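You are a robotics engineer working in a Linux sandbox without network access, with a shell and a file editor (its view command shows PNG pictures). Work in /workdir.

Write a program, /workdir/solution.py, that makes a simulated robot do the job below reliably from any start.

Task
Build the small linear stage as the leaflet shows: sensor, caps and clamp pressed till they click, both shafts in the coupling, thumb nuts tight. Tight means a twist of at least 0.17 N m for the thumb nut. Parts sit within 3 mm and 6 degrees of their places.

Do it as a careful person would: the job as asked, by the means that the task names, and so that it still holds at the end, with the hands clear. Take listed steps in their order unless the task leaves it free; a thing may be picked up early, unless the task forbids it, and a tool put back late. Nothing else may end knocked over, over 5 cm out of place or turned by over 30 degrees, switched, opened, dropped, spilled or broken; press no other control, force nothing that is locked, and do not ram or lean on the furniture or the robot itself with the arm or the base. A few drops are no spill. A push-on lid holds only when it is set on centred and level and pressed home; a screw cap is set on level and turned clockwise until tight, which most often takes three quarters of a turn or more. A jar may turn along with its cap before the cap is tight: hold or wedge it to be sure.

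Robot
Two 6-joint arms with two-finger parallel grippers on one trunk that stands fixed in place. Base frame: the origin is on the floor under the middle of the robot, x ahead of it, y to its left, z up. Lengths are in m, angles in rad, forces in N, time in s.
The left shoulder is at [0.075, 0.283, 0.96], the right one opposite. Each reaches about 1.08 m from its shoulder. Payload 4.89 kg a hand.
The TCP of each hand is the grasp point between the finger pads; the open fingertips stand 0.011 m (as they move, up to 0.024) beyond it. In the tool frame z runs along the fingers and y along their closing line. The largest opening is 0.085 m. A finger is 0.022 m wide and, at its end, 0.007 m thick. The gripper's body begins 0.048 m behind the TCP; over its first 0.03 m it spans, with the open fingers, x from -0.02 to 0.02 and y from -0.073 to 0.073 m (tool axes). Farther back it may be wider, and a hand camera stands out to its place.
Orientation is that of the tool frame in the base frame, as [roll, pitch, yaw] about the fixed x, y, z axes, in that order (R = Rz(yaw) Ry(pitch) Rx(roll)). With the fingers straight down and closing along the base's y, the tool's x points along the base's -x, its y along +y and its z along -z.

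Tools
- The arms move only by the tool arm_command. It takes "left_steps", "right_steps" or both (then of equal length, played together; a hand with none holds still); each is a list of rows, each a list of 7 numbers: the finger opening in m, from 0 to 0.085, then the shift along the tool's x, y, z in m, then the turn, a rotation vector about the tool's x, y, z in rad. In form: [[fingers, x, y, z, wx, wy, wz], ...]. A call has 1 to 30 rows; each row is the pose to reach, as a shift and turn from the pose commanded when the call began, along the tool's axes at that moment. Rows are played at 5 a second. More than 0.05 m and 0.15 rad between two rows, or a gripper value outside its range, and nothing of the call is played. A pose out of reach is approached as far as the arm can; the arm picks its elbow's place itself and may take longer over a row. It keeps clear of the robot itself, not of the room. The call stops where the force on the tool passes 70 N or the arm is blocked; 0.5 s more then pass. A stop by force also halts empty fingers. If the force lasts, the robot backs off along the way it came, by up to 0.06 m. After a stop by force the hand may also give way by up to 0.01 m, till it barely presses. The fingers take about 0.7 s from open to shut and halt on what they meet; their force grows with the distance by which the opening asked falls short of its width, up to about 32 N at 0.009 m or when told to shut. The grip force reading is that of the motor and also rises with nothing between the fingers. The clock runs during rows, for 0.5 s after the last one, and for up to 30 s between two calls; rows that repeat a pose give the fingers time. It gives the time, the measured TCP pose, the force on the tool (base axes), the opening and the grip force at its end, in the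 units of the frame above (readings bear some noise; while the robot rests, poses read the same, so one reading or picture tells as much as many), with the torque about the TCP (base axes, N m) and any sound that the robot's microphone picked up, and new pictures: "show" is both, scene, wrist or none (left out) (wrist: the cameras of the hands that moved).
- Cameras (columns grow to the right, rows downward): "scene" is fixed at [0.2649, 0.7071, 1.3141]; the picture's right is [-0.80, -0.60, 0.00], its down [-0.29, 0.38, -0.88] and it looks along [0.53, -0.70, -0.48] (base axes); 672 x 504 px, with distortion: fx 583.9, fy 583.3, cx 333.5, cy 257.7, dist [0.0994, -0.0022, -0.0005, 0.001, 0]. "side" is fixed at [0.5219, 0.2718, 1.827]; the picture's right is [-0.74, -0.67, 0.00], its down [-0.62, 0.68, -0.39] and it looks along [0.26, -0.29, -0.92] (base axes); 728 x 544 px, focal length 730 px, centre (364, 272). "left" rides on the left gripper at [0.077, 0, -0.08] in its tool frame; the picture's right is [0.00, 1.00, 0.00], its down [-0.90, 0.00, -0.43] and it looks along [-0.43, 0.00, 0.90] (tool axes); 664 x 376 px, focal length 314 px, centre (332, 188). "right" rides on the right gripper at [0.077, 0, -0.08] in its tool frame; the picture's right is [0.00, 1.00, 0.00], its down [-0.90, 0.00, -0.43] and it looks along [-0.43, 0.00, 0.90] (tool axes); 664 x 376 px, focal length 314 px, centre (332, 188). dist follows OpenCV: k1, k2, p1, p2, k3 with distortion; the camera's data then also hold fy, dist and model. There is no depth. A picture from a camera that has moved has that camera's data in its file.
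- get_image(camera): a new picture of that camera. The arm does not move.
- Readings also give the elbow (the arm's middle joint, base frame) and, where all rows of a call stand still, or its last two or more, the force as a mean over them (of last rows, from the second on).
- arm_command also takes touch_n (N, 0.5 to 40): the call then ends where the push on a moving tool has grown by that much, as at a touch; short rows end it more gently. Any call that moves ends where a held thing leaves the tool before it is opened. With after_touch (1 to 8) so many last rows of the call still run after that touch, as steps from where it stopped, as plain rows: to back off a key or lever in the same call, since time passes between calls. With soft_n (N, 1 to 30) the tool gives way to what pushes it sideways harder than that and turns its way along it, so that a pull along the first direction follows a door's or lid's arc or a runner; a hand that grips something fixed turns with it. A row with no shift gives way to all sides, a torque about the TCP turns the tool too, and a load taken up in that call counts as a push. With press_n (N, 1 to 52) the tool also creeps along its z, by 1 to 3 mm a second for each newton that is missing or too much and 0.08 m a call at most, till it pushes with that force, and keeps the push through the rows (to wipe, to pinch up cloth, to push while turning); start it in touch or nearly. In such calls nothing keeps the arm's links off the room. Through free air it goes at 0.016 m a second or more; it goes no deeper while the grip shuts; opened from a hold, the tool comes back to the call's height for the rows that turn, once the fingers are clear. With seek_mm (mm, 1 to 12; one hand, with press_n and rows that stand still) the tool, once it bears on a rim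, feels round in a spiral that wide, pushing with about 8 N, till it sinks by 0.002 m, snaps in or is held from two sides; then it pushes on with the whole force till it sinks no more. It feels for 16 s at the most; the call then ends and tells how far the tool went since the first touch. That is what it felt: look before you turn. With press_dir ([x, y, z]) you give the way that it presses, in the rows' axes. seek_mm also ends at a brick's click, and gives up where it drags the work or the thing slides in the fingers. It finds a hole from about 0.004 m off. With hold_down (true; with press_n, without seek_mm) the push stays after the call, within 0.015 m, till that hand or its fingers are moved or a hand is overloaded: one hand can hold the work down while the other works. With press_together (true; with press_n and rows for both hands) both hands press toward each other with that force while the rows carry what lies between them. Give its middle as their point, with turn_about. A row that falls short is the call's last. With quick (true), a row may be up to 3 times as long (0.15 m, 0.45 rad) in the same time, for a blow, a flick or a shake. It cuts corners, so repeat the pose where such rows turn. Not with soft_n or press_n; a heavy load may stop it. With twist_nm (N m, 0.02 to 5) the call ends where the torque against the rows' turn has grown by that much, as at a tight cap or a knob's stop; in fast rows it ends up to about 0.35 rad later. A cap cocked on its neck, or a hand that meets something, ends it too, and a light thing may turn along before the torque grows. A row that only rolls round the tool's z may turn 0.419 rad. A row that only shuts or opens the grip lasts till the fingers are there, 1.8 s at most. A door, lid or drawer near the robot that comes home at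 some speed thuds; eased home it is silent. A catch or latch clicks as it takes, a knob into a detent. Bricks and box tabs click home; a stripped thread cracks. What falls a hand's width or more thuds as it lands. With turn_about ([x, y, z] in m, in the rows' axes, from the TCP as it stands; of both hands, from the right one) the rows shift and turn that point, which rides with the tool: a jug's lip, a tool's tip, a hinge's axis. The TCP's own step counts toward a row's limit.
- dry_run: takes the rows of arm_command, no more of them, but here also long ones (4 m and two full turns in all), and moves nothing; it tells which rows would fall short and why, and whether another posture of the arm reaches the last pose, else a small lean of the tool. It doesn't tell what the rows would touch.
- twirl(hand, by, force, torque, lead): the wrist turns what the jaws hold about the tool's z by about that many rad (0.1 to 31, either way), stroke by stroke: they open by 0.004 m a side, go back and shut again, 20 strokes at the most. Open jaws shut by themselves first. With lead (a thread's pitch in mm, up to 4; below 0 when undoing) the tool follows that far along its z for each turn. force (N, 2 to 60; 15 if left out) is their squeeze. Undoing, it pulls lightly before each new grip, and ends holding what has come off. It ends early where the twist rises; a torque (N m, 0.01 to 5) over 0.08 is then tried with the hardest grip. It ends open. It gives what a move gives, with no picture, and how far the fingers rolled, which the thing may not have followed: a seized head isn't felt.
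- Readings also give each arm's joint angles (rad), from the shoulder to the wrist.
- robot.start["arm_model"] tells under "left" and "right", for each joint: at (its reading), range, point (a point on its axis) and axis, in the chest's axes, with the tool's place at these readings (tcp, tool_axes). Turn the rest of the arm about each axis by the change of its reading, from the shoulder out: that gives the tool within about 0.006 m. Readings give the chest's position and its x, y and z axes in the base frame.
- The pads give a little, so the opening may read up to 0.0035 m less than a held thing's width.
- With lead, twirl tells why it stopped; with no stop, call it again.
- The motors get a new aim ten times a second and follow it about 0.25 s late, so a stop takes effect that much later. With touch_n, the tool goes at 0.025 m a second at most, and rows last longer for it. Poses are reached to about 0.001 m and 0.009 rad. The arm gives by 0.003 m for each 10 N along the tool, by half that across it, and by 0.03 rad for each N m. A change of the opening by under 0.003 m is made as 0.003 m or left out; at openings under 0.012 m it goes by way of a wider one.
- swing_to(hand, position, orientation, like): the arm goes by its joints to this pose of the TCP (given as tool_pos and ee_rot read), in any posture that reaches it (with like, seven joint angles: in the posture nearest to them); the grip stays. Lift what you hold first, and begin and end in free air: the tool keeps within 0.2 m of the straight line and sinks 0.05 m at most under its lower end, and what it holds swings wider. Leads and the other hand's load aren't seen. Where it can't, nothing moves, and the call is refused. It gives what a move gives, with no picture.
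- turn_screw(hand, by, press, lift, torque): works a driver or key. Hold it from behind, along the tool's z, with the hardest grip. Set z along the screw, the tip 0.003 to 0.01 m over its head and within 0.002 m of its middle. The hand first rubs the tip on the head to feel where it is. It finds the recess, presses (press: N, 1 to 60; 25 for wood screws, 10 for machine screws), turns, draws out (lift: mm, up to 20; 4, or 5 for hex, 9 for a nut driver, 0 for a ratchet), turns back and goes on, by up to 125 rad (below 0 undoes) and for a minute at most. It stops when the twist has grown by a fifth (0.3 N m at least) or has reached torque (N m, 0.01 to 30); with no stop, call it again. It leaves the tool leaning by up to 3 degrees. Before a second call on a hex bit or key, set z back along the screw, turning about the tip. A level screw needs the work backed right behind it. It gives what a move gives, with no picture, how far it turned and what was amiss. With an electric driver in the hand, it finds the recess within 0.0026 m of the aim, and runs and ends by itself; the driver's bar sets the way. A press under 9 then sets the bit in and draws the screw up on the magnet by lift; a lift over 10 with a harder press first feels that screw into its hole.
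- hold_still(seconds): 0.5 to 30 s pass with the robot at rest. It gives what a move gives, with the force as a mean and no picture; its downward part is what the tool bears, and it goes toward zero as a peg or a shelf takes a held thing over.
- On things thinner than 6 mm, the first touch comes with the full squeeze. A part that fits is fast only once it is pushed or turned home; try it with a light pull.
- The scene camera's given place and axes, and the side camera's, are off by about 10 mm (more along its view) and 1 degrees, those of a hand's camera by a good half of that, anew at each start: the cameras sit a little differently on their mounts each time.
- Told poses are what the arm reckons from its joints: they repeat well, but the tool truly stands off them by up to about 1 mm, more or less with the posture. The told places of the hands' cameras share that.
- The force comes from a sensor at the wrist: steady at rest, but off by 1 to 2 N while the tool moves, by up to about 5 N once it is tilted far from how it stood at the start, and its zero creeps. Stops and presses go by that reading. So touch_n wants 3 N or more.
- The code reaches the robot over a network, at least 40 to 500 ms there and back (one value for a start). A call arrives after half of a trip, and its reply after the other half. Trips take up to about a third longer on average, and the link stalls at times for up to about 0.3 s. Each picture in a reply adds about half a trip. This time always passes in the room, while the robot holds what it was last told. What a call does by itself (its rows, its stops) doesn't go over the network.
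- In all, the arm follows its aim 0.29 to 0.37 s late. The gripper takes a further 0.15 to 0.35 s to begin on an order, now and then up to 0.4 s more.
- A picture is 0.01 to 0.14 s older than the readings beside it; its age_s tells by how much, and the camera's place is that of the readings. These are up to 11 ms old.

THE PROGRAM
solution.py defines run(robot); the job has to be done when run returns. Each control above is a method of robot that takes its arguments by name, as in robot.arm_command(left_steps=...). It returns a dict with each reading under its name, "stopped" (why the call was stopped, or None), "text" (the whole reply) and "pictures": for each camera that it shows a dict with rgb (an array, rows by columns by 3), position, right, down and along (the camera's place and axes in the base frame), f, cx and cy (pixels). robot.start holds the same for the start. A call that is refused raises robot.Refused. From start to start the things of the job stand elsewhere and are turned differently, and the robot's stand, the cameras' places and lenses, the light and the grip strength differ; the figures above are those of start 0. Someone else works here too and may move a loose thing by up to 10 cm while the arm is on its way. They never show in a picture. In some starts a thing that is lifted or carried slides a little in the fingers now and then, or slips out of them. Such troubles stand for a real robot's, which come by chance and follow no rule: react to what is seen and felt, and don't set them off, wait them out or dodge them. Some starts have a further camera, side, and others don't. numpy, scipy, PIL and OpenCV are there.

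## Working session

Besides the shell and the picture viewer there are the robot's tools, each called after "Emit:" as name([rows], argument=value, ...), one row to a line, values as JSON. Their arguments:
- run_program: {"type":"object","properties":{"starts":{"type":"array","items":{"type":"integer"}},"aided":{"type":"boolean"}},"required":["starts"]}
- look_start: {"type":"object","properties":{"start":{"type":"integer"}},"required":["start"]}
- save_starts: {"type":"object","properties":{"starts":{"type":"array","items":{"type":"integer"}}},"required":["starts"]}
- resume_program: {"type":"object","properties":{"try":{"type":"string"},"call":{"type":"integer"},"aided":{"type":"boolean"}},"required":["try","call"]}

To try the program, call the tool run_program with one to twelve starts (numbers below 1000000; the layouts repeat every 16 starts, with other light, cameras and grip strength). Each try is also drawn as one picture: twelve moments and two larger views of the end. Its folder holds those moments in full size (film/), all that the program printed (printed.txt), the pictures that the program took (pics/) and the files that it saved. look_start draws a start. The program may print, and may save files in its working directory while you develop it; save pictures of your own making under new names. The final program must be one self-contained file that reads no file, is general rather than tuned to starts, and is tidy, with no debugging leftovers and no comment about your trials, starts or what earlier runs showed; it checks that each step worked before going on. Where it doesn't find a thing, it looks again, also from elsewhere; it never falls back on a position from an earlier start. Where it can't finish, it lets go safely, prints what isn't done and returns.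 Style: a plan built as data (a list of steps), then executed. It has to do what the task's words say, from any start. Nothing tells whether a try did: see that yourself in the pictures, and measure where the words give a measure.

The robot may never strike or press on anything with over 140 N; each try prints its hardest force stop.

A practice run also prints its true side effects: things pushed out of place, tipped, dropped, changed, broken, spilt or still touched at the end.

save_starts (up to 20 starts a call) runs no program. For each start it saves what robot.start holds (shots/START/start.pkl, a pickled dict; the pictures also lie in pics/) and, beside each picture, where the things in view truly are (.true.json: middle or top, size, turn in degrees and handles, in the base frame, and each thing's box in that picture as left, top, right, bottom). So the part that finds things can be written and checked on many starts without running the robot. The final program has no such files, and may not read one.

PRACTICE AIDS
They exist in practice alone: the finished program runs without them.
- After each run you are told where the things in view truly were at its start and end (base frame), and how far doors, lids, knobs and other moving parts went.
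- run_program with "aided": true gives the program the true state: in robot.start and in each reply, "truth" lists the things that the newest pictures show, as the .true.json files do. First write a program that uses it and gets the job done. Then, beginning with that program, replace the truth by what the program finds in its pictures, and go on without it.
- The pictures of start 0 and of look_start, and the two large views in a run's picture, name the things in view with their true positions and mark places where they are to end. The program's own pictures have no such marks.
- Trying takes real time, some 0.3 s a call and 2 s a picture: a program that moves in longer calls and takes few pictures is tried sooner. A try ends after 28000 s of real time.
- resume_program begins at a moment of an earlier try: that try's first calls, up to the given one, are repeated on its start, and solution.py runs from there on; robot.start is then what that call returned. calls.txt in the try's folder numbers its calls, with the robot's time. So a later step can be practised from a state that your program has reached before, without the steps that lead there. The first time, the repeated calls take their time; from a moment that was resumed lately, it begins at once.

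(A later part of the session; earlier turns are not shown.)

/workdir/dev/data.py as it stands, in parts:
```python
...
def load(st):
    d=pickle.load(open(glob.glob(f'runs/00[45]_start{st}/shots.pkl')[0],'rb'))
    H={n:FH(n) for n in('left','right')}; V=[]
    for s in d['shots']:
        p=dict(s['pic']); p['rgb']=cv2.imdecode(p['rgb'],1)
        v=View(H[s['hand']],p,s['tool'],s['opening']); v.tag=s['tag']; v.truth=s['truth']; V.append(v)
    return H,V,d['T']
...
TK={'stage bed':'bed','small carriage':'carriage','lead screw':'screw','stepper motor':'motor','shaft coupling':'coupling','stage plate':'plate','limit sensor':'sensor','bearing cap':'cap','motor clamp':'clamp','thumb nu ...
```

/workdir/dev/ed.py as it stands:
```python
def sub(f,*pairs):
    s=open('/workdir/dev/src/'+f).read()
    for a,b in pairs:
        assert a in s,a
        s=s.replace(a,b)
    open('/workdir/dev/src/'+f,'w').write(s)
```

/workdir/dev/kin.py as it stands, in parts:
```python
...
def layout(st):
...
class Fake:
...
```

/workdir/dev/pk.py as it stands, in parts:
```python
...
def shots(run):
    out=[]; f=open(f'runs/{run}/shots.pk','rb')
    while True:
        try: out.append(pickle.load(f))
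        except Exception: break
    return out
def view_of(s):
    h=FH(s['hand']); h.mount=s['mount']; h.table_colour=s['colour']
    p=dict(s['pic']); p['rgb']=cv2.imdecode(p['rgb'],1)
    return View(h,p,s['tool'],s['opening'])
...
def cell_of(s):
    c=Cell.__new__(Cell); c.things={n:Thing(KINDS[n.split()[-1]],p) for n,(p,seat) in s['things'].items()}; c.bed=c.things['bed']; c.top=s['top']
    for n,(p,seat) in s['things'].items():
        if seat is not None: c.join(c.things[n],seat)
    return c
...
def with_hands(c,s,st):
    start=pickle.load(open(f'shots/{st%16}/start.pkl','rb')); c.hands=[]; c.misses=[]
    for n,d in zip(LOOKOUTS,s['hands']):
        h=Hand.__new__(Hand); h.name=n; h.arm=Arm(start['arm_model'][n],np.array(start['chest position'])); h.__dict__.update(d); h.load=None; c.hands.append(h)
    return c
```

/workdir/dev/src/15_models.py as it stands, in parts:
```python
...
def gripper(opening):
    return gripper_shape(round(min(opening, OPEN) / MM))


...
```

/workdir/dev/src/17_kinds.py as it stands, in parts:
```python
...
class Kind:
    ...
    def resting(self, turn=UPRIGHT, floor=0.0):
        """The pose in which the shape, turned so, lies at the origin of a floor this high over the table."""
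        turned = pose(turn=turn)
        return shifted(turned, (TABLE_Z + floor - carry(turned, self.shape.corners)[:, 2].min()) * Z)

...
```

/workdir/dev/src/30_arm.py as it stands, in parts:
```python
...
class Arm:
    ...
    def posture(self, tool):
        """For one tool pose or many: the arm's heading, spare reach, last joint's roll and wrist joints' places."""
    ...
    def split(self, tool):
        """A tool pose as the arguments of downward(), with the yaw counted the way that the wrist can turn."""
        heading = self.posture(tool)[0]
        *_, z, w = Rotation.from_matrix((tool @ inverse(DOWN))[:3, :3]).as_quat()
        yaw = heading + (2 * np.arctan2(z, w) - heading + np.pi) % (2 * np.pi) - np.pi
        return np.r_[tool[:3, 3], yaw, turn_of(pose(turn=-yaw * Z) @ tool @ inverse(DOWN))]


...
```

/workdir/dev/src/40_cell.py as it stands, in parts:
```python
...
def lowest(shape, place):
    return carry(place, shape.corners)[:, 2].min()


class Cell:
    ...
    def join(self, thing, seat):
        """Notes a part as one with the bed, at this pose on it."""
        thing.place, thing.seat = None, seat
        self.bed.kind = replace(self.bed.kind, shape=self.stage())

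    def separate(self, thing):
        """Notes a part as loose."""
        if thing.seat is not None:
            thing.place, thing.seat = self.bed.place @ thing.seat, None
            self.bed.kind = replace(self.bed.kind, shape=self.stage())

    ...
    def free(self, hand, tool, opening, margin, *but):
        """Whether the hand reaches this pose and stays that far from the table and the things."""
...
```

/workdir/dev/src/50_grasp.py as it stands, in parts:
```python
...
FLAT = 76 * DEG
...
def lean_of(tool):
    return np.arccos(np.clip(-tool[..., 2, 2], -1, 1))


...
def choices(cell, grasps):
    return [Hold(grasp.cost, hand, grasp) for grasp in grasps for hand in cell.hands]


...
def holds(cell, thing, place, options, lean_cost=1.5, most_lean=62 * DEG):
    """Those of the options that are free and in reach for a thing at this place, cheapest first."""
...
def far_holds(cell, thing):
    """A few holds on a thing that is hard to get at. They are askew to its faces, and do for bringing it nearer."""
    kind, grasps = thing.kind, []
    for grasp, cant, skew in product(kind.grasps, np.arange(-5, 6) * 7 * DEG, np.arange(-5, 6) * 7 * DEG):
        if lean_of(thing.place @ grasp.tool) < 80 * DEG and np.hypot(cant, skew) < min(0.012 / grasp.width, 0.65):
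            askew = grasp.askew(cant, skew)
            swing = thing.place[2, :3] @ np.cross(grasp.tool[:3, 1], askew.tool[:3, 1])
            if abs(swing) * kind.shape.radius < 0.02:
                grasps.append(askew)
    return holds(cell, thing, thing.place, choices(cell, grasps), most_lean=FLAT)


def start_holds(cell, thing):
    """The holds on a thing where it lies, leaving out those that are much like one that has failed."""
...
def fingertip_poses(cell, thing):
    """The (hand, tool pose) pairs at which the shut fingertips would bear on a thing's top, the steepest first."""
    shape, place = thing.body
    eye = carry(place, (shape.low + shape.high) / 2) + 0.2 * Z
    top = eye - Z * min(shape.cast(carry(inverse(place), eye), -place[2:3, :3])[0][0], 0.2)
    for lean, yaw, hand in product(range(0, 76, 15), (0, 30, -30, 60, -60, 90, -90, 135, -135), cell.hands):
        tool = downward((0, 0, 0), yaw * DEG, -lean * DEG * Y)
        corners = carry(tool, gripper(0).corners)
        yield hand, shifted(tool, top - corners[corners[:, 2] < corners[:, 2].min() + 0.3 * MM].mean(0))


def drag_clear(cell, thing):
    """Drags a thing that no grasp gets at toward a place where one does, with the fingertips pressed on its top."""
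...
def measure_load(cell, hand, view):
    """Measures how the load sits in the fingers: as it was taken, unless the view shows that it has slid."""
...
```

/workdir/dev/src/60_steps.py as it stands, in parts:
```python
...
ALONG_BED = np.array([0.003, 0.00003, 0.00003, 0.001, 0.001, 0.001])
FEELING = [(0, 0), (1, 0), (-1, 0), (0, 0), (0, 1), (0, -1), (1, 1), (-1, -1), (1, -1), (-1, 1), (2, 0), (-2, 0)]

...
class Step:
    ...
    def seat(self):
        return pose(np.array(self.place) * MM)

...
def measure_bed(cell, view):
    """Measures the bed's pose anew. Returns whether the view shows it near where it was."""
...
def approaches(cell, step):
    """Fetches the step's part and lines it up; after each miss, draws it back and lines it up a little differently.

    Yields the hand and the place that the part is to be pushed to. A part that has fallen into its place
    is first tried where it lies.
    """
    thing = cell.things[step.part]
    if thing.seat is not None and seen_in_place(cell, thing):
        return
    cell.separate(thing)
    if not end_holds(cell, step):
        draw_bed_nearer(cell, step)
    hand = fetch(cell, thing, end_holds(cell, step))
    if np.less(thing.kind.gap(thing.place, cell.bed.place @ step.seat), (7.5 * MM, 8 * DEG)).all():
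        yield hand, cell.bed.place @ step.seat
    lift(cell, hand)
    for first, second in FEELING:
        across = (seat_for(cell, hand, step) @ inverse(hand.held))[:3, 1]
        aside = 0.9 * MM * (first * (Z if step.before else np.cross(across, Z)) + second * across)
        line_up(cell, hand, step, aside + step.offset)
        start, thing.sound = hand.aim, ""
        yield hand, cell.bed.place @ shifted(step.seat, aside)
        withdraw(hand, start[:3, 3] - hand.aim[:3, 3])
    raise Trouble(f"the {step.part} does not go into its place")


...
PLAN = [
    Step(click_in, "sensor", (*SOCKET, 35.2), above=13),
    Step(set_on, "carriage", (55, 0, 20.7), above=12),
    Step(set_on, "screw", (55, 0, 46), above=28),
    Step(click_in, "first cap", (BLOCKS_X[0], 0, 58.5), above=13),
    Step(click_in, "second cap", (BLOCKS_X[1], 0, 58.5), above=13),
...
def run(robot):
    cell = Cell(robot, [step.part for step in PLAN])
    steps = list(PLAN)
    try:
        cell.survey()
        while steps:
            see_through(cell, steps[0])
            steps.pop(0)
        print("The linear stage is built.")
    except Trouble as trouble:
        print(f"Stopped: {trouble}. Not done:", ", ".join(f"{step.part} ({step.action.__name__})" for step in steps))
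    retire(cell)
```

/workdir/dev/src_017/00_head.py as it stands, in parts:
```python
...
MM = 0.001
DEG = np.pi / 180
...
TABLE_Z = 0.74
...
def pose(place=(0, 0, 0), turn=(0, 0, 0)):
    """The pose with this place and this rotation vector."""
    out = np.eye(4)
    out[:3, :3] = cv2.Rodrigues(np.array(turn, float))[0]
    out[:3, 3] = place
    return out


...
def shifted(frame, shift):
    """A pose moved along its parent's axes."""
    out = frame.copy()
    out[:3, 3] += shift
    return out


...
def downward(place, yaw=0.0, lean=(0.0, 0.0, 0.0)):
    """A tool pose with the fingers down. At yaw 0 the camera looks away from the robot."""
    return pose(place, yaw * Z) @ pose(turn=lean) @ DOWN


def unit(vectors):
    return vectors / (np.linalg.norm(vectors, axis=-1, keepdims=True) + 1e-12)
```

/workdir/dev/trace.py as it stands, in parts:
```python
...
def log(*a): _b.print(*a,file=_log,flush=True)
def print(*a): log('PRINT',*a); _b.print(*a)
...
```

```bash
cd /workdir && ls runs | sed 's/_start.*//' | sort | uniq -c | tr '\n' ' '; grep -n "SOCKET" dev/src/*.py; sed -n 1,58p dev/src/15_models.py; sed -n 2,30p runs/019_start107/log.txt | cut -c1-200
```

```text
      1 002       1 003       4 004      12 005       1 006       1 007       1 008       1 009       4 010       2 011       1 012       1 013      12 014      12 015       2 016      12 017      12 018      12 019 dev/src/15_models.py:4:BLOCKS_X, POSTS_X, SOCKET = (-37, 159), -111, (121, -27)
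dev/src/15_models.py:11:    x, y = SOCKET
dev/src/60_steps.py:320:    Step(click_in, "sensor", (*SOCKET, 35.2), above=13),
# ---------------------------------------------------------------- the parts' shapes

SIDES = (-1, 1)
BLOCKS_X, POSTS_X, SOCKET = (-37, 159), -111, (121, -27)


def bed_shape():
    """The bed, about the middle of its underside, with x pointing away from the motor."""
    prisms = [box(GREY, both(171), both(37.8), (0, 19.8)), box(GREY, (-25, 147), both(6), (19, 28)),
              box(BLACK, (-170.5, -82), both(18), (19, 24.7))]
    x, y = SOCKET
    for s in SIDES:
        prisms += [box(BLACK, both(171.1), (s * 16.7, s * 21.4), (15, 20)),
                   box(BLACK, (POSTS_X - 7, POSTS_X + 7), (s * 21.5, s * 30), (19, 67)),
                   rod(STEEL, 2, (POSTS_X, s * 26.25), 2.4, (67, 75.6)),
                   box(BLACK, (x + s * 7.5, x + s * 10.5), (y - 9.5, y + 9.5), (19, 28)),
                   box(BLACK, (x - 10.5, x + 10.5), (y + s * 6.5, y + s * 9.5), (19, 28))]
    for x in BLOCKS_X:
        prisms.append(box(BLACK, (x - 8, x + 8), both(21), (19, 41.8)))
        for s in SIDES:
            prisms += [box(BLACK, (x - 8, x + 8), (s * 4.2, s * 21), (41, 50.4)),
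                       rod(STEEL, 2, (x, s * 14), 2.4, (50, 59))]
    return Shape(*prisms)


def carriage_shape():
    prisms = [box(RED, both(25), both(28), (7, 13.8))]
    for s in SIDES:
        prisms += [box(RED, both(25), (s * 6.5, s * 28), (0, 8)), box(RED, both(25), (s * 11.3, s * 28), (13, 37)),
                   rod(STEEL, 2, (s * 18, s * 20), 2.9, (37, 52.5))]
        prisms += [box(RED, (end * 12, end * 25), (s * 5.7, s * 12), (13, 36)) for end in SIDES]
    return Shape(*prisms)


def motor_shape():
    """The motor, about the middle of its body, with x along its shaft."""
    outline = [(21, -17), (21, 17), (17, 21), (-17, 21), (-21, 17), (-21, -17), (-17, -21), (17, -21)]
    bands = ((BLACK, -34, -18), (GREY, -18, -10), (BLACK, -10, 25), (GREY, 25, 34))
    return Shape(*[Prism(colour, 0, outline, *span) for colour, *span in bands], rod(STEEL, 0, (0, 0), 4, (34, 50)))


def bar_shape(colour, half_length, hole):
    return Shape(box(colour, both(7.9), both(half_length), both(7.85)),
                 *[rod(BLACK, 2, (0, s * hole), 2.75, both(7.9)) for s in SIDES])


BED = bed_shape()
CARRIAGE = carriage_shape()
MOTOR = motor_shape()
CAP = bar_shape(BLUE, 20.75, 14)
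CLAMP = bar_shape(ORANGE, 30, 26.25)
SENSOR = Shape(box(GOLD, both(6.8), both(5.8), both(14.75)), rod(BLACK, 2, (0, 0), 3.35, (14, 14.8)))
SCREW = Shape(box(GOLD, both(9.9), both(10.8), both(10.8)), rod(STEEL, 0, (0, 0), 4.8, (-82.5, 96.5)),
              rod(STEEL, 0, (0, 0), 4, (-119, 113)))
COUPLING = Shape(rod(GOLD, 0, (0, 0), 11, both(14.75)), rod(BLACK, 0, (0, 0), 4.2, both(14.8)))
PLATE = Shape(box(BLACK, both(45), both(29), both(5)), *[rod(STEEL, 2, (s * 18, s * 20), 3.3, both(5.05)) for s in SIDES])
NUT = Shape(rod(GOLD, 2, (0, 0), 10.8, (-3, 8.7)), rod(GOLD, 2, (0, 0), 7, (-9, 0)),
            rod(BLACK, 2, (0, 0), 3.15, (-9.05, 8.75)))
STEP click_in sensor call 18 t 29.2 cpu 49
   inspect sensor True [ 957.3 -209.4  756.5][  0.    0.1 135.4] pic 9  | true err [-1.7  0.6  1.5] tilt 0 on bed [119. 113.  15.]
   grasp right w 0.014 cost 0.0 lean 15 roll 43 spare 59 stop False
   load pic 11 score 0.85 d [ 0.  -0.1  0.1] [-0.  -0.3 -0. ] w 0.0141  | true err [-0.7  0.7  1. ] tilt 0 on bed [124. -26. 114.]
   bed True 0.78 d [-2.  -0.1 -0.5][0.  0.1 0.3]  | true err [-0.1  0.4 -0.6] tilt 0
   load pic 12 score 0.87 d [ 0.1 -0.2  0.1] [-0.  -0.3 -0. ] w 0.0141  | true err [-1.5  0.5  1. ] tilt 0 on bed [121. -25.  47.]
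   bed True 0.71 d [-0.5 -0.   0.2][-0.2 -0.   0.1]  | true err [-0.1  0.9 -0.4] tilt 0
      # 33 r {'touch_n': 4} F [0.3, 0.9, -0.6] M [-0.15, 0.09, -0.03] w 0.0141 stopped in row 7 touch 
      at [121.  -27.2  42.7][ 0.2  0.1 -0.1]
      # 34 r {'touch_n': 8} F [0.4, 0.8, -0.8] M [-0.14, 0.09, -0.01] w 0.0141 stopped in row 5 touch 
      at [120.9 -27.2  42.5][ 0.2  0.1 -0.1]
      # 35 r {'touch_n': 12} F [0.8, 0.9, -1.2] M [-0.12, 0.09, 0.0] w 0.0141 stopped in row 6 touch 
      at [120.8 -27.4  42.4][ 0.4  0.  -0.1]
   load pic 13 score 0.88 d [ 0.1 -0.2  0.1] [-0.  -0.3  0. ] w 0.0141  | true err [-1.5  0.3  1.3] tilt 0 on bed [120. -25.  47.]
   bed True 0.67 d [-0.1  0.1 -0.3][-0.4  0.   0.2]  | true err [-0.1  1.  -0.7] tilt 0
   load pic 14 score 0.88 d [ 0.2 -0.2  0. ] [-0.  -0.2  0. ] w 0.0141  | true err [-1.3  1.   1.4] tilt 0 on bed [121. -23.  47.]
   bed True 0.63 d [-0.2 -0.   0.2][-0.3  0.   0. ]  | true err [-0.1  1.2 -0.6] tilt 0
      # 41 r {'touch_n': 4} F [1.0, 0.3, 0.4] M [-0.06, 0.13, -0.02] w 0.0141 stopped in row 6 touch 
      at [121.2 -26.6  44.1][-0.   0.2  0.1]
      # 42 r {'touch_n': 8} F [1.3, 0.3, 0.3] M [-0.07, 0.11, -0.02] w 0.0141 stopped in row 5 touch 
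      at [121.1 -26.6  44.1][-0.   0.2  0.1]
      # 43 r {'touch_n': 12} F [1.7, 0.0, 0.3] M [-0.04, 0.18, -0.01] w 0.0141 stopped in row 6 touch 
      at [121.  -26.8  44.1][-0.   0.2  0.1]
   load pic 15 score 0.87 d [ 0.2 -0.2  0. ] [-0.  -0.2 -0. ] w 0.0141  | true err [-1.4  0.6  0.6] tilt 1 on bed [121. -23.  47.]
   bed True 0.63 d [ 0.3 -0.2  0.3][-0.2  0.  -0. ]  | true err [-0.3  0.9 -0.3] tilt 0
   load pic 16 score 0.87 d [ 0.1 -0.2  0.1] [-0.  -0.3  0. ] w 0.0141  | true err [-0.9  0.5  0.6] tilt 1 on bed [121. -25.  47.]
   bed True 0.62 d [-0.1 -0.3 -0.1][-0.2  0.   0. ]  | true err [-0.6  1.  -0.3] tilt 0
      # 49 r {'touch_n': 4} F [0.8, 0.6, -1.5] M [-0.08, 0.1, -0.03] w 0.0141 stopped in row 7 touch 
      at [121.2 -27.8  42.4][-0.1  0.1  0.1]
```

```bash
cd /workdir && ls -la runs/019_start100/ runs/017_start*/shots.pk runs/015_start*/shots.pk runs/018_start*/shots.pk 2>&1 | cut -c20-120 | head -50; cat > dev/bias.py <<'E'
import sys; A=sys.argv[1:]; sys.argv=['x']
exec(open('dev/pk.py').read())
R={}
for run in sorted(sum([glob.glob(f'runs/{a}_start*/shots.pk') for a in A],[])):
    run=run.split('/')[1]; st=int(run.split('start')[1]); S=shots(run)
    for name in ('sensor','first cap','second cap','clamp','first nut','second nut'):
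        idx=[i for i,s in enumerate(S) if s['tag']=='line_up' and s['load']==[name]]
        if len(idx)<2: continue
        s=S[idx[1]]; c=with_hands(cell_of(s),s,st); h=next(h for h in c.hands if h.name==s['hand']); h.load=c.things[name]; v=view_of(s); v.hand=h
        measure_load(c,h,v); measure_bed(c,v)
        step=next(p for p in PLAN if p.part==name); seat=c.bed.place@step.seat; k=h.load.kind.name
        def near(tr,p,kk=k):
            o=[np.array(t['centre']) for t in tr or [] if TK[t['name']]==kk and np.linalg.norm(np.array(t['centre'])-p)<(.006 if kk!='bed' else 1)]
            return o[0] if o else None
        now=near(s['truth'],h.load.place[:3,3]); b0=near(s['truth'],seat[:3,3],'bed')
        later=[(near(x['truth'],seat[:3,3]),near(x['truth'],seat[:3,3],'bed')) for x in S[idx[1]:]]
        later=[a-b+b0 for a,b in later if a is not None and b is not None and b0 is not None]
        if now is None or not later: continue
        tx=unit(h.tool[:3,0]*(1,1,0)); Rm=np.array([tx,np.cross(Z,tx),Z])
        eL=Rm@(h.load.place[:3,3]-now)*1000; eB=Rm@(seat[:3,3]-later[0])*1000
        eb=c.bed.place[:3,:3].T@Rm.T@(eL-eB)
        R.setdefault(name,[]).append(np.r_[eL,eB,eL-eB,eb[:2]])
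        if name=='sensor': print(run,h.name[0],round(lean_of(h.tool)/DEG),round(h.opening*1000),(c.bed.place[:3,:3].T@tx).round(),eL,eB,eL-eB)
for n,r in R.items(): print(n,len(r),'\n mean',np.mean(r,0),'\n sd  ',np.std(r,0))
E
OMP_NUM_THREADS=1 python3 dev/bias.py 017 018 019
```

```text
agent 43587324 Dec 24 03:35 runs/015_start48/shots.pk
agent 57170748 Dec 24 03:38 runs/015_start49/shots.pk
agent 21923323 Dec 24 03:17 runs/015_start50/shots.pk
agent 29903594 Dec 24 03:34 runs/015_start51/shots.pk
agent 21318458 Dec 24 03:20 runs/015_start52/shots.pk
agent 16021867 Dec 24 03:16 runs/015_start53/shots.pk
agent 26287262 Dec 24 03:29 runs/015_start54/shots.pk
agent 29162698 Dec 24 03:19 runs/015_start55/shots.pk
agent 25918305 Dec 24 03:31 runs/015_start56/shots.pk
agent 38289618 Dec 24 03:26 runs/015_start57/shots.pk
agent 28131809 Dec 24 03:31 runs/015_start58/shots.pk
agent 28461040 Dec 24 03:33 runs/015_start59/shots.pk
agent 31702169 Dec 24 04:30 runs/017_start62/shots.pk
agent 66426708 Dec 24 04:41 runs/017_start63/shots.pk
agent 58201308 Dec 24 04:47 runs/017_start64/shots.pk
agent 32928372 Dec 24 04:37 runs/017_start65/shots.pk
agent 33004893 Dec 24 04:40 runs/017_start66/shots.pk
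agent 38137872 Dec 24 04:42 runs/017_start67/shots.pk
agent 40703247 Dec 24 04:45 runs/017_start69/shots.pk
agent 35368315 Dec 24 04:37 runs/017_start71/shots.pk
agent 36838360 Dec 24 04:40 runs/017_start73/shots.pk
agent 36092707 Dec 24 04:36 runs/017_start75/shots.pk
agent 24108463 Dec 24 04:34 runs/017_start76/shots.pk
agent 68896439 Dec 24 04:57 runs/017_start77/shots.pk
agent 46720547 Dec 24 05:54 runs/018_start80/shots.pk
agent 42984223 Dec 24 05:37 runs/018_start81/shots.pk
agent 40896079 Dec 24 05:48 runs/018_start82/shots.pk
agent 31948162 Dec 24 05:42 runs/018_start83/shots.pk
agent 30887504 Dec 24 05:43 runs/018_start84/shots.pk
agent 68972949 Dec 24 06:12 runs/018_start85/shots.pk
agent 30633614 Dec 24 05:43 runs/018_start86/shots.pk
agent 30515051 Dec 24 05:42 runs/018_start88/shots.pk
agent 88272540 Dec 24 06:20 runs/018_start90/shots.pk
agent 20308199 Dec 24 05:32 runs/018_start93/shots.pk
agent 27892850 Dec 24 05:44 runs/018_start94/shots.pk
agent 34585950 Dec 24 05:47 runs/018_start95/shots.pk



 agent     4096 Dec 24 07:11 .
 agent     4096 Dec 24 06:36 ..
 agent     8930 Jan  1  1970 calls.txt
 agent     4096 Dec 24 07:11 film
 agent  1159873 Jan  1  1970 film.png
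 agent    26712 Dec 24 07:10 log.txt
 agent    12288 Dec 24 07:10 pics
 agent       27 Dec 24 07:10 printed.txt
 agent 30282933 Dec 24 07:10 shots.pk
 agent    97577 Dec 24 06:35 solution.py
017_start62 r 0 14 [-0. -1. -0.] [ 0.03 -0.25  1.18] [-0.2   0.21  0.65] [ 0.24 -0.46  0.53]
017_start63 r 0 12 [ 1. -0. -0.] [ 0.2  -0.6   0.36] [ 0.44 -0.77 -0.19] [-0.23  0.17  0.54]
017_start64 r 0 14 [ 0. -1.  0.] [-0.17  0.91  0.91] [ 0.76 -0.11  0.01] [-0.93  1.02  0.9 ]
017_start65 r 1 14 [ 0. -1.  0.] [-0.31  0.49  0.71] [ 1.07  0.25 -0.65] [-1.38  0.24  1.36]
017_start66 r 0 14 [ 0. -1.  0.] [0.96 0.71 1.51] [0.17 0.7  0.1 ] [0.79 0.01 1.41]
017_start67 r 0 14 [-0. -1.  0.] [0.09 0.19 1.09] [ 0.25 -0.03  0.73] [-0.16  0.21  0.36]
017_start69 l 0 14 [0. 1. 0.] [0.44 0.82 0.48] [ 0.48  0.33 -0.45] [-0.04  0.49  0.93]
017_start71 r 0 14 [-0. -1. -0.] [0.85 0.24 0.44] [1.15 0.61 0.13] [-0.3  -0.37  0.31]
017_start73 r 0 14 [-0. -1. -0.] [ 1.18 -0.03  1.58] [-0.1   0.1   0.13] [ 1.28 -0.12  1.45]
017_start75 r 1 14 [-0. -1.  0.] [ 0.31 -0.37 -0.14] [ 0.58 -0.27  0.42] [-0.27 -0.1  -0.56]
017_start76 r 0 14 [-0. -1. -0.] [ 0.52 -0.18  0.95] [ 0.36 -0.34  0.01] [0.16 0.16 0.93]
017_start77 r 0 14 [ 0. -1.  0.] [ 0.45 -0.16  0.51] [-0.05 -0.11  0.62] [ 0.49 -0.04 -0.11]
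018_start80 r 0 14 [-0. -1.  0.] [-0.41 -0.24 -0.33] [-0.5   0.69  0.75] [ 0.09 -0.93 -1.09]
018_start81 r 0 14 [-0. -1.  0.] [0.26 0.71 1.31] [-0.17 -0.35  0.74] [0.43 1.07 0.57]
018_start82 r 0 14 [-0. -1.  0.] [ 0.75 -0.14  1.13] [-0.15 -0.15  0.01] [0.9  0.01 1.12]
018_start83 r 0 14 [-0. -1.  0.] [-0.42 -0.55  1.2 ] [-0.01 -0.47  0.97] [-0.41 -0.08  0.23]
018_start84 r 0 14 [ 0. -1.  0.] [1.05 0.31 0.86] [ 0.83 -0.65  0.53] [0.22 0.96 0.33]
018_start86 r 0 14 [-0. -1.  0.] [0.63 0.99 0.74] [0.48 0.82 0.22] [0.15 0.17 0.51]
018_start88 r 1 14 [ 0. -1.  0.] [ 0.13 -0.33  1.62] [-0.13 -0.37  0.92] [0.26 0.05 0.7 ]
018_start94 r 0 14 [ 0. -1.  0.] [ 0.45 -0.9   1.29] [-0.04 -0.11  0.1 ] [ 0.49 -0.8   1.19]
018_start95 l 0 14 [ 0. -1.  0.] [ 0.12 -1.16  0.54] [ 0.9  -0.47  0.2 ] [-0.78 -0.69  0.34]
019_start100 r 0 14 [-0. -1. -0.] [ 1.42 -1.42  0.99] [ 1.32 -1.52 -0.28] [0.1  0.09 1.27]
019_start101 l 1 14 [ 0.  1. -0.] [-0.02 -0.68 -0.43] [ 0.08 -0.29  0.16] [-0.1  -0.4  -0.59]
019_start102 r 0 14 [-0. -1.  0.] [ 0.57 -0.6   1.54] [-0.3   0.07  0.63] [ 0.88 -0.67  0.91]
019_start103 r 0 14 [ 0. -1.  0.] [ 0.44 -0.33  0.98] [-0.27  0.47  0.22] [ 0.71 -0.8   0.75]
019_start104 r 0 14 [ 0. -1. -0.] [-0.07 -0.31  1.2 ] [-0.02 -0.51  0.91] [-0.05  0.2   0.29]
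019_start105 r 0 14 [-0. -1.  0.] [1.2  0.37 1.27] [ 1.08 -0.04 -0.14] [0.12 0.41 1.41]
019_start106 r 15 12 [-1. -0. -0.] [ 0.96 -0.32  0.63] [ 1.07 -0.36  0.65] [-0.11  0.04 -0.02]
019_start107 r 15 14 [-0. -1. -0.] [ 1.47 -0.5   0.99] [-1.04 -0.82  0.31] [2.52 0.32 0.69]
019_start108 r 0 14 [-0. -1.  0.] [-0.1  -0.82  0.81] [-0.07 -0.65  1.25] [-0.03 -0.17 -0.44]
019_start109 r 0 14 [ 0. -1.  0.] [-0.04  0.09  0.74] [0.42 0.31 0.2 ] [-0.46 -0.22  0.54]
019_start110 r 1 14 [-0. -1.  0.] [0.18 0.01 1.27] [ 0.18 -0.04  0.46] [0.01 0.05 0.81]
019_start111 r 0 12 [1. 0. 0.] [-0.96  0.28  0.36] [-0.03 -0.12  0.52] [-0.94  0.4  -0.17]
sensor 33 
 mean [ 0.37 -0.11  0.86  0.26 -0.12  0.33  0.11  0.01  0.53 -0.05 -0.14] 
 sd   [0.56 0.58 0.51 0.54 0.49 0.42 0.7  0.48 0.62 0.5  0.68]
first cap 33 
 mean [ 0.35  0.06  0.32  0.19  0.01 -0.27  0.16  0.05  0.59  0.06 -0.14] 
 sd   [0.45 0.49 0.6  0.53 0.56 0.44 0.57 0.41 0.58 0.41 0.58]
second cap 32 
 mean [ 0.39  0.03  0.28  0.29  0.04 -0.27  0.1  -0.01  0.56  0.02 -0.07] 
 sd   [0.42 0.54 0.53 0.38 0.55 0.52 0.42 0.43 0.52 0.43 0.42]
clamp 34 
 mean [ 0.23  0.08  0.31  0.28 -0.26  0.37 -0.04  0.33 -0.06  0.31  0.11] 
 sd   [0.46 0.53 0.56 0.61 0.59 0.68 0.59 0.51 0.62 0.53 0.58]
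first nut 31 
 mean [ 0.29 -0.07  0.38 -0.06 -0.15  0.04  0.35  0.08  0.34  0.03 -0.33] 
 sd   [0.58 0.47 0.52 0.55 0.94 1.5  0.61 0.77 1.35 0.79 0.59]
second nut 30 
 mean [ 0.17 -0.    0.37  0.42 -0.05  0.3  -0.25  0.05  0.07 -0.1   0.43] 
 sd   [0.47 0.49 0.46 0.47 0.98 0.42 0.59 0.79 0.47 0.78 0.47]
```

```bash
cd /workdir && cat dev/att2.py; cat > dev/att3.py <<'E'
import sys,glob,re,collections
C=collections.defaultdict(list)
for f in sorted(sum([glob.glob(f'runs/{a}_start*/log.txt') for a in sys.argv[1:]],[])):
    for blk in open(f).read().split('STEP ')[1:]:
        name=blk.split(' call')[0]
        if name.startswith(('true_up','tighten')): continue
        seg=re.split(r'TROUBLE.*\n',blk)
        for k,s in enumerate(seg):
            # attempts = groups of pushes after a bed line
            seq=''.join('B' if l.startswith('   bed') else 'P' if l.startswith('      at') else 'H' if l.startswith('   held_in') else '' for l in s.splitlines())
            n=len(re.findall(r'BP',seq.replace('BH','')))
            if n: C[name].append(f"{n}{'' if k==len(seg)-1 else 'x'}"+(f"({f.split('/')[1].replace('_start',':')})" if n>3 else ''))
for k,v in C.items(): print(k,dict(collections.Counter(v)))
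E
python3 dev/att3.py 015 017 018 019
```

```text
# att2.py 'step name' RUN... : where each attempt came to rest
import sys,glob,re
for f in sorted(sum([glob.glob(f'runs/{a}*/log.txt') for a in sys.argv[2:]],[])):
    for s in open(f).read().split('STEP ')[1:]:
        if not re.search(sys.argv[1],s.split(' call')[0]): continue
        s=s[s.rfind('   grasp '):]; g=re.match(r'   grasp (\w)\w+ w (\S+) cost \S+ lean (\d+) roll (\S+)',s)
        if not g: continue
        out=[]
        for a in s.split("'touch_n': 4}")[1:]:
            at=re.findall(r'at \[([^]]*)\]\[([^]]*)\]',a)
            if at: out.append('('+','.join(at[0][0].split())+'>'+at[-1][0].split()[2]+')')
        if len(out)>1: print(f.split('/')[1][1:].replace('_start',':'),*g.groups(),*out)
click_in sensor {'1': 34, '3': 10, '2x': 1, '12(019:107)': 1}
set_on carriage {'1': 44, '2': 2}
set_on screw {'1': 46}
click_in first cap {'1': 40, '3x': 1, '3': 3}
click_in second cap {'1': 41, '3': 1}
slide_on coupling {'1': 41}
slide_on motor {'1': 31, '2': 11}
click_in clamp {'1': 39, '6(015:57)': 1}
set_on plate {'1': 36, '12x(015:49)': 3}
start_thread first nut {'1': 37, '1x': 1}
start_thread second nut {'1': 36, '12x(017:77)': 6}
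```

```bash
cd /workdir && grep -l Traceback runs/*/log.txt; for f in $(grep -l Traceback runs/01[4-9]*/log.txt); do tail -5 $f | cut -c1-200; done; cat dev/ed.py; python3 dev/att2.py 'motor' 019 | cut -c1-250; grep -A32 "STEP slide_on motor" runs/019_start10[1-9]/log.txt | grep -E "      at |held_in" | sed 's/runs.019_start//; s/.log.txt-//' | cut -c1-60 | awk '{printf "%s | ", $0} END {print ""}' | sed 's/  */ /g' | cut -c1-3000
```

```text
runs/009_start3/log.txt
runs/010_start0/log.txt
def sub(f,*pairs):
    s=open('/workdir/dev/src/'+f).read()
    for a,b in pairs:
        assert a in s,a
        s=s.replace(a,b)
    open('/workdir/dev/src/'+f,'w').write(s)
101 at [ 66.1 128.4 22.2][ 0.2 0.2 -92.2] | 101 at [-134.7 0.4 46.4][-179.9 0.1 0.1] | 101 at [-131.9 0.3 46.3][-179.9 0.1 -0.1] | 101 at [-116.9 0. 46.3][179.9 -0.2 -0.1] | 101 held_in_place True [-116.9 -0.2 46.2][180. 0.1 | 101 at [-63.5 -1. 46.1][ 0.1 -179.9 0.1] | 102 at [-135.4 -0.3 46.6][ 0.1 0.2 -0.1] | 102 at [-133.3 -0.2 46.8][ 0.1 0.1 -0.1] | 102 at [-119.5 -0. 46.6][ 0.1 0.1 -0.1] | 102 at [-116.1 -0.2 46.4][ 0.1 0.2 -0.1] | 102 held_in_place True [-116.5 -0. 45.5][ 0. -0. -0 | 102 at [-64.6 0.2 45.8][ -0.3 179.8 0.1] | 103 at [-135.2 0.3 49.5][ 0.1 -0.6 0.2] | 103 at [-135.4 0.4 49. ][ 0.1 -0.7 0.2] | 103 at [-135.5 0.6 47. ][-0.1 -0.1 0.1] | 103 at [-116. 0.5 46.6][-0.2 -0. 0.1] | 103 held_in_place True [-116.1 0.3 46.8][ 0.1 -0. 0 | 103 at [-63.5 0.8 45.9][ 0.1 0.5 -179.9] | 104 at [-135.3 -0.1 46.8][-180. 0.2 -0.2] | 104 at [-134.5 -0.2 46.8][-180. 0.2 -0.2] | 104 at [-116.3 -0. 46.5][-180. 0.2 -0.2] | 104 held_in_place True [-115.9 -0. 46.6][179.9 -0.1 | 104 at [-63.7 1. 46. ][ -0. -179.8 0.1] | 105 at [-135.3 0.4 46.8][-0. 0. 0.2] | 105 at [-126.5 0.3 46.7][-0.1 -0.1 0. ] | 105 at [-116.8 0.3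 46.8][-0.1 -0. 0. ] | 105 held_in_place True [-116.8 0.4 45.8][ 0. -0.1 0 | 105 at [-62.9 0.6 45.9][-179.9 -0.1 0.1] | 106 at [-134.8 0.2 46.5][-0. -0. -0.1] | 106 at [-116.3 -0.2 46.6][ 0.1 -0. -0. ] | 106 held_in_place True [-116.4 -0.2 46.6][ 0.1 -0.1 -0 | 106 at [-64.5 0.1 45.9][ 0.2 -0.2 -180. ] | 106 at [-198.9 -143.9 6.9][ 0. -0.4 59.6] | 107 at [-135.9 0.3 46.9][-179.8 0. -0.1] | 107 at [-128.3 -0.5 46.7][-179.8 0. -0.1] | 107 at [-126.7 -0.3 46.9][-179.8 0. -0.1] | 107 at [-116.5 0.2 46.7][-179.8 0. -0.1] | 107 held_in_place True [-116.8 0.1 46.9][-180. -0. | 107 at [-64. 1. 46.1][ -0.3 -0.2 -179.7] | 108 at [-134.7 0.3 46.6][ 0.2 0. -0.2] | 108 at [-133. -0.3 46.5][ 0.2 0. -0.2] | 108 at [-117. 0.1 46.6][ 0.2 0.1 -0.2] | 108 held_in_place True [-116.9 0.1 46.6][ 0.1 0.1 -0 | 108 at [-145.4 -151.3 7. ][ 0.1 0.1 -1.3] | 109 at [-135.1 -0.1 46.4][0.1 0.2 0.1] | 109 at [-135.1 -0.1 46.4][0.1 0.2 0.1] | 109 at [-133.4 -0.6 46.4][0.1 0.2 0.1] | 109 at [-127.2 -0.3 46.5][0.1 0.2 0.1] | 109 at [-116.9 -0. 46.6][0.1 0.2 0.1] | 109 held_in_place True [-117.2 0. 46.9][0. 0.3 0.3] | 
```

```bash
cd /workdir && cp -r dev/src dev/src_019 && cat > dev/e1.py <<'E'
exec(open('dev/ed.py').read())
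sub('60_steps.py',
('FEELING = [(0, 0), (1, 0), (-1, 0), (0, 0), (0, 1), (0, -1), (1, 1), (-1, -1), (1, -1), (-1, 1), (2, 0), (-2, 0)]',
 'FEELING = MM * np.array([(0.3, 0), (1.2, 0), (-0.6, 0), (2.1, 0), (0.3, 0.9), (0.3, -0.9),\n'
 '                         (1.2, 0.9), (1.2, -0.9), (-0.6, 0.9), (-0.6, -0.9), (3, 0), (-1.5, 0)])'),
('aside = 0.9 * MM * (first * (Z if step.before else np.cross(across, Z)) + second * across)',
 'aside = first * (Z if step.before else np.cross(Z, across)) + second * across'),
('''    except Trouble as trouble:
        print(f"Stopped''','''    except Exception as trouble:
        print(f"Stopped'''))
sub('50_grasp.py',
('''    for lean, yaw, hand in product(range(0, 76, 15), (0, 30, -30, 60, -60, 90, -90, 135, -135), cell.hands):
        tool = downward((0, 0, 0), yaw * DEG, -lean * DEG * Y)
''','''    for lean, yaw, roll, hand in product(range(0, 76, 15), (0, 30, -30, 70, -70), (0, 90, -90, 140, -140), cell.hands):
        tool = downward((0, 0, 0), yaw * DEG, -lean * DEG * Y) @ pose(turn=roll * DEG * Z)
'''))
E
python3 dev/e1.py; cat > dev/t1.py <<'E'
import sys; sys.argv=['x']
exec(open('dev/pk.py').read())
S=shots('019_start100'); s=S[30]; c=with_hands(cell_of(s),s,100)
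class Go(Exception): pass
def travel(h,g): raise Go(f'{h.name} lean {lean_of(g)/DEG:.0f} roll {h.arm.posture(g)[2]/DEG:.0f} spare {h.arm.posture(g)[1]*1000:.0f}')
c.travel=travel
for name in ('first cap','first nut','sensor'):
  t=c.things[name]; c.separate(t)
  for x in (1.06,1.09,1.12,1.14,1.16):
    o=[]
    for yaw in (0,45,90,135):
        t.place=pose((x,-.405,-.001),yaw*DEG*Z)@t.kind.resting(); t0=time.time()
        n=len(start_holds(c,t))
        try: n or drag_clear(c,t); r=''
        except Go as e: r=str(e)
        except Trouble as e: r='NONE'
        o.append(f'{n} {r} {time.time()-t0:.0f}s')
    print(name,x,o)
  t.place=None
E
OMP_NUM_THREADS=1 python3 dev/t1.py
```

```text
first cap 1.06 ['0 right lean 30 roll -83 spare 41 1s', '12  0s', '6  1s', '2  0s']
first cap 1.09 ['0 right lean 30 roll 97 spare 10 1s', '12  1s', '0 right lean 30 roll 97 spare 10 1s', '0 right lean 30 roll 97 spare 10 1s']
first cap 1.12 ['0 NONE 1s', '0 NONE 1s', '0 NONE 1s', '0 NONE 1s']
first cap 1.14 ['0 NONE 1s', '0 NONE 1s', '0 NONE 1s', '0 NONE 1s']
first cap 1.16 ['0 NONE 1s', '0 NONE 1s', '0 NONE 1s', '0 NONE 1s']
first nut 1.06 ['7  0s', '7  0s', '7  0s', '7  0s']
first nut 1.09 ['3  0s', '3  0s', '3  0s', '3  0s']
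first nut 1.12 ['0 right lean 45 roll 96 spare 18 1s', '0 right lean 45 roll 96 spare 18 1s', '0 right lean 45 roll 96 spare 18 1s', '0 right lean 45 roll 96 spare 18 1s']
first nut 1.14 ['0 NONE 1s', '0 NONE 1s', '0 NONE 1s', '0 NONE 1s']
first nut 1.16 ['0 NONE 1s', '0 NONE 1s', '0 NONE 1s', '0 NONE 1s']
sensor 1.06 ['12  3s', '36  0s', '12  2s', '36  0s']
sensor 1.09 ['12  3s', '2  0s', '12  2s', '2  0s']
sensor 1.12 ['0 right lean 45 roll 96 spare 19 2s', '0 right lean 45 roll 96 spare 19 2s', '0 right lean 45 roll 96 spare 19 2s', '0 right lean 45 roll 96 spare 19 2s']
sensor 1.14 ['0 NONE 3s', '0 NONE 3s', '0 NONE 3s', '0 NONE 2s']
sensor 1.16 ['0 NONE 3s', '0 NONE 3s', '0 NONE 2s', '0 NONE 3s']
```

```bash
cd /workdir && cat > dev/t2.py <<'E'
import sys; sys.argv=['x']
exec(open('dev/pk.py').read())
S=shots('019_start100'); s=S[30]; c=with_hands(cell_of(s),s,100)
t=c.things['first cap']
for dz in (-.001,0):
 for x in (.96,.98,1.0,1.02,1.04,1.06):
    o=[]
    for yaw in (0,45,90,135):
        t.place=pose((x,-.405,dz),yaw*DEG*Z)@t.kind.resting()
        H=list(holds(c,t,t.place,choices(c,t.kind.grasps)))
        o.append(sorted({round(lean_of(h.tool)/DEG) for h in H}))
    print(dz,x,o)
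E
OMP_NUM_THREADS=1 python3 dev/t2.py; cat > dev/t3.py <<'E'
import sys; sys.argv=['x']
exec(open('dev/kin.py').read())
for st in range(16):
    L=layout(st); F=Fake(st).start; b=[np.array(F['arm_model'][n]['point'][0])+F['chest position'] for n in('left','right')]
    d=sorted([(min(np.linalg.norm((t['centre']-q)[:2]) for q in b),TK[t['name']],t['centre'][:2],t['yaw']) for t in L if TK[t['name']]!='leaflet'],reverse=True)
    print(st,[(round(a,3),n,p,y) for a,n,p,y in d[:2]])
E
OMP_NUM_THREADS=1 python3 dev/t3.py | sed 's/np.float64//g'
```

```text
-0.001 0.96 [[0, 15, 30], [0, 15, 30, 45], [0, 15, 30], [0, 15, 30, 45]]
-0.001 0.98 [[15, 30], [15, 30, 45], [15, 30], [15, 30, 45]]
-0.001 1.0 [[15, 30], [15, 30, 45], [15, 30], [15, 30]]
-0.001 1.02 [[30], [15, 30, 45], [15, 30], [15, 30]]
-0.001 1.04 [[], [30, 45], [], [30]]
-0.001 1.06 [[], [30, 45], [], [30]]
0 0.96 [[0, 15, 30], [0, 15, 30, 45], [0, 15, 30], [0, 15, 30, 45]]
0 0.98 [[15, 30], [15, 30, 45], [15, 30], [15, 30, 45]]
0 1.0 [[15, 30], [15, 30, 45], [15, 30], [15, 30, 45]]
0 1.02 [[30], [15, 30, 45], [15, 30], [15, 30, 45]]
0 1.04 [[], [30, 45], [], [30, 45]]
0 1.06 [[], [30, 45], [], [30, 45]]
0 [((0.955), 'cap', [1.015, -0.392], 55.0), ((0.92), 'coupling', [0.97, 0.284], -145.0)]
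1 [((0.979), 'clamp', [0.957, 0.028], -69.0), ((0.921), 'cap', [0.952, -0.191], 31.0)]
2 [((1.028), 'nut', [1.082, -0.311], 148.0), ((0.929), 'cap', [0.988, -0.372], 154.0)]
3 [((0.916), 'clamp', [0.918, -0.098], 145.0), ((0.901), 'coupling', [0.954, 0.308], -151.0)]
4 [((1.033), 'cap', [1.093, -0.406], 90.0), ((0.95), 'clamp', [0.94, 0.063], 55.0)]
5 [((0.935), 'clamp', [0.948, 0.127], -95.0), ((0.929), 'cap', [0.949, -0.152], 176.0)]
6 [((0.956), 'coupling', [0.998, 0.232], -170.0), ((0.927), 'rest', [0.977, 0.281], -88.0)]
7 [((0.935), 'coupling', [0.935, 0.09], 174.0), ((0.911), 'rest', [0.928, 0.144], -104.0)]
8 [((0.94), 'screw', [0.943, 0.099], -97.0), ((0.912), 'plate', [0.972, 0.404], -119.0)]
9 [((0.934), 'clamp', [0.918, 0.05], 85.0), ((0.925), 'coupling', [0.938, 0.128], -173.0)]
10 [((0.975), 'clamp', [0.991, 0.13], -11.0), ((0.919), 'sensor', [0.978, -0.459], 162.0)]
11 [((1.012), 'nut', [1.07, -0.364], -98.0), ((0.923), 'sensor', [0.959, -0.21], -45.0)]
12 [((0.941), 'cap', [0.951, -0.118], 102.0), ((0.887), 'nut', [0.942, -0.513], 61.0)]
13 [((0.941), 'clamp', [0.928, 0.058], -35.0), ((0.898), 'cap', [0.952, -0.316], 44.0)]
14 [((1.019), 'coupling', [1.023, 0.088], -150.0), ((0.972), 'rest', [0.986, 0.126], -68.0)]
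15 [((0.981), 'cap', [1.041, -0.413], 101.0), ((0.927), 'sensor', [0.98, -0.31], -30.0)]
```

```bash
cd /workdir && cat > dev/t2.py <<'E'
import sys; sys.argv=['x']
exec(open('dev/pk.py').read())
S=shots('019_start100'); s=S[30]; c=with_hands(cell_of(s),s,100)
t=c.things['first cap']
t.place=pose((1.12,-.405,-.001),90*DEG*Z)@t.kind.resting()
for hand,tool in fingertip_poses(c,t):
    if hand.name=='right':
        h,sp,roll,w=hand.arm.posture(tool)
        if sp>0: print(round(lean_of(tool)/DEG),tool[:3,2],tool[:3,3]*1000,round(sp*1000),round(roll/DEG),round((lowest(gripper(0),tool)-TABLE_Z)*1000,1),round(w[:,2].min()-TABLE_Z,3),[c.free(hand,shifted(tool,-d*X),0,MM,t) for d in(0,.025,.05,.1,.16)])
print(c.bed.place)
E
OMP_NUM_THREADS=1 python3 dev/t2.py
```

```text
45 [ 0.71  0.   -0.71] [1108.2  -405.    776.38] 17 -84 14.8 0.137 [False, False, True, True, True]
45 [ 0.71  0.   -0.71] [1108.2  -405.    776.38] 17 96 14.8 0.137 [False, True, True, True, True]
45 [ 0.71  0.   -0.71] [1111.52 -404.86  778.75] 14 -134 14.8 0.14 [False, False, False, True, True]
45 [ 0.71  0.   -0.71] [1111.52 -405.14  778.75] 14 146 14.8 0.14 [False, False, False, True, True]
60 [ 0.87  0.   -0.5 ] [1106.74 -404.27  775.89] 27 -136 14.6 0.071 [np.False_, np.False_, np.False_, np.False_, np.False_]
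60 [ 0.87  0.   -0.5 ] [1106.74 -405.73  775.89] 27 144 14.6 0.071 [np.False_, np.False_, np.False_, np.False_, np.False_]
60 [ 0.75  0.43 -0.5 ] [1108.15 -411.    775.89] 6 -113 14.6 0.08 [np.False_, np.False_, np.False_, np.False_, np.False_]
60 [ 0.75  0.43 -0.5 ] [1108.88 -412.26  775.89] 6 167 14.6 0.08 [False, False, False, False, False]
[[ 0.04  1.   -0.    0.81]
 [-1.    0.04  0.   -0.06]
 [ 0.    0.    1.    0.74]
 [ 0.    0.    0.    1.  ]]
```

```bash
cd /workdir && cat > dev/e1.py <<'E'
exec(open('dev/ed.py').read())
sub('50_grasp.py',
('''    return holds(cell, thing, thing.place, choices(cell, grasps), most_lean=FLAT)
''','''    place = shifted(thing.place, max(TABLE_Z - lowest(*thing.body), 0) * Z)
    return holds(cell, thing, place, choices(cell, grasps), most_lean=FLAT)
'''))
E
python3 dev/e1.py; cat > dev/t2.py <<'E'
import sys; sys.argv=['x']
exec(open('dev/pk.py').read())
S=shots('019_start100')
for i in (30,34,38,42,46):
    s=S[i]; c=with_hands(cell_of(s),s,100); t=c.things['first cap']; print(i,t.place[:3,3]*1000,len(start_holds(c,t)))
E
OMP_NUM_THREADS=1 python3 dev/t2.py
cat > dev/nofar.py <<'E'
far_holds=lambda c,t:iter(())
PLAN=[PLAN[3],PLAN[4]]
E
sh dev/mk.sh dev/nofar.py
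```

```text
30 [1092.93 -404.49  746.87] 2
34 [1093.19 -404.3   746.63] 2
38 [1093.11 -404.11  746.92] 2
42 [1092.98 -404.46  747.02] 2
46 [1092.39 -404.36  747.31] 2
```

Emit:
run_program(starts=[100], aided=true)

```text
start 100: the program ran to its end; ended at 209 s after 80 calls; force stops 0; side effects: none; picture: runs/020_start100/film.png
truly, at the start (base frame, m): stage bed middle [0.813, -0.058, 0.778], turned -88.0 degrees; small carriage middle [0.661, -0.487, 0.767], turned -63.0 degrees; lead screw middle [0.677, 0.03, 0.751], turned -112.0 degrees; shaft coupling middle [0.94, 0.22, 0.757], turned -175.0 degrees; stepper motor middle [0.717, 0.206, 0.761], turned 176.0 degrees; stage plate middle [0.925, 0.316, 0.761], turned -93.0 degrees; limit sensor middle [0.729, -0.215, 0.755], turned 80.0 degrees; bearing cap middle [0.938, -0.236, 0.748], turned 65.0 degrees; bearing cap middle [1.093, -0.406, 0.748], turned 90.0 degrees; motor clamp middle [0.94, 0.063, 0.748], turned 55.0 degrees; thumb nut middle [0.956, -0.309, 0.749], turned 14.0 degrees; thumb nut middle [0.686, -0.191, 0.749], turned -164.0 degrees; parts rest middle [0.922, 0.271, 0.748], turned -93.0 degrees
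truly, at the end (base frame, m): stage bed middle [0.813, -0.058, 0.778], turned -88.0 degrees; small carriage middle [0.661, -0.487, 0.767], turned -63.0 degrees; lead screw middle [0.677, 0.03, 0.751], turned -112.0 degrees; shaft coupling middle [0.94, 0.22, 0.757], turned -175.0 degrees; stepper motor middle [0.717, 0.206, 0.761], turned 176.0 degrees; stage plate middle [0.925, 0.316, 0.761], turned -93.0 degrees; limit sensor middle [0.729, -0.215, 0.755], turned 80.0 degrees; bearing cap middle [0.819, -0.217, 0.799], turned 92.0 degrees; bearing cap middle [0.812, -0.021, 0.799], turned 92.0 degrees; motor clamp middle [0.94, 0.063, 0.748], turned 55.0 degrees; thumb nut middle [0.956, -0.309, 0.749], turned 14.0 degrees; thumb nut middle [0.686, -0.191, 0.749], turned -164.0 degrees
The linear stage is built.
```

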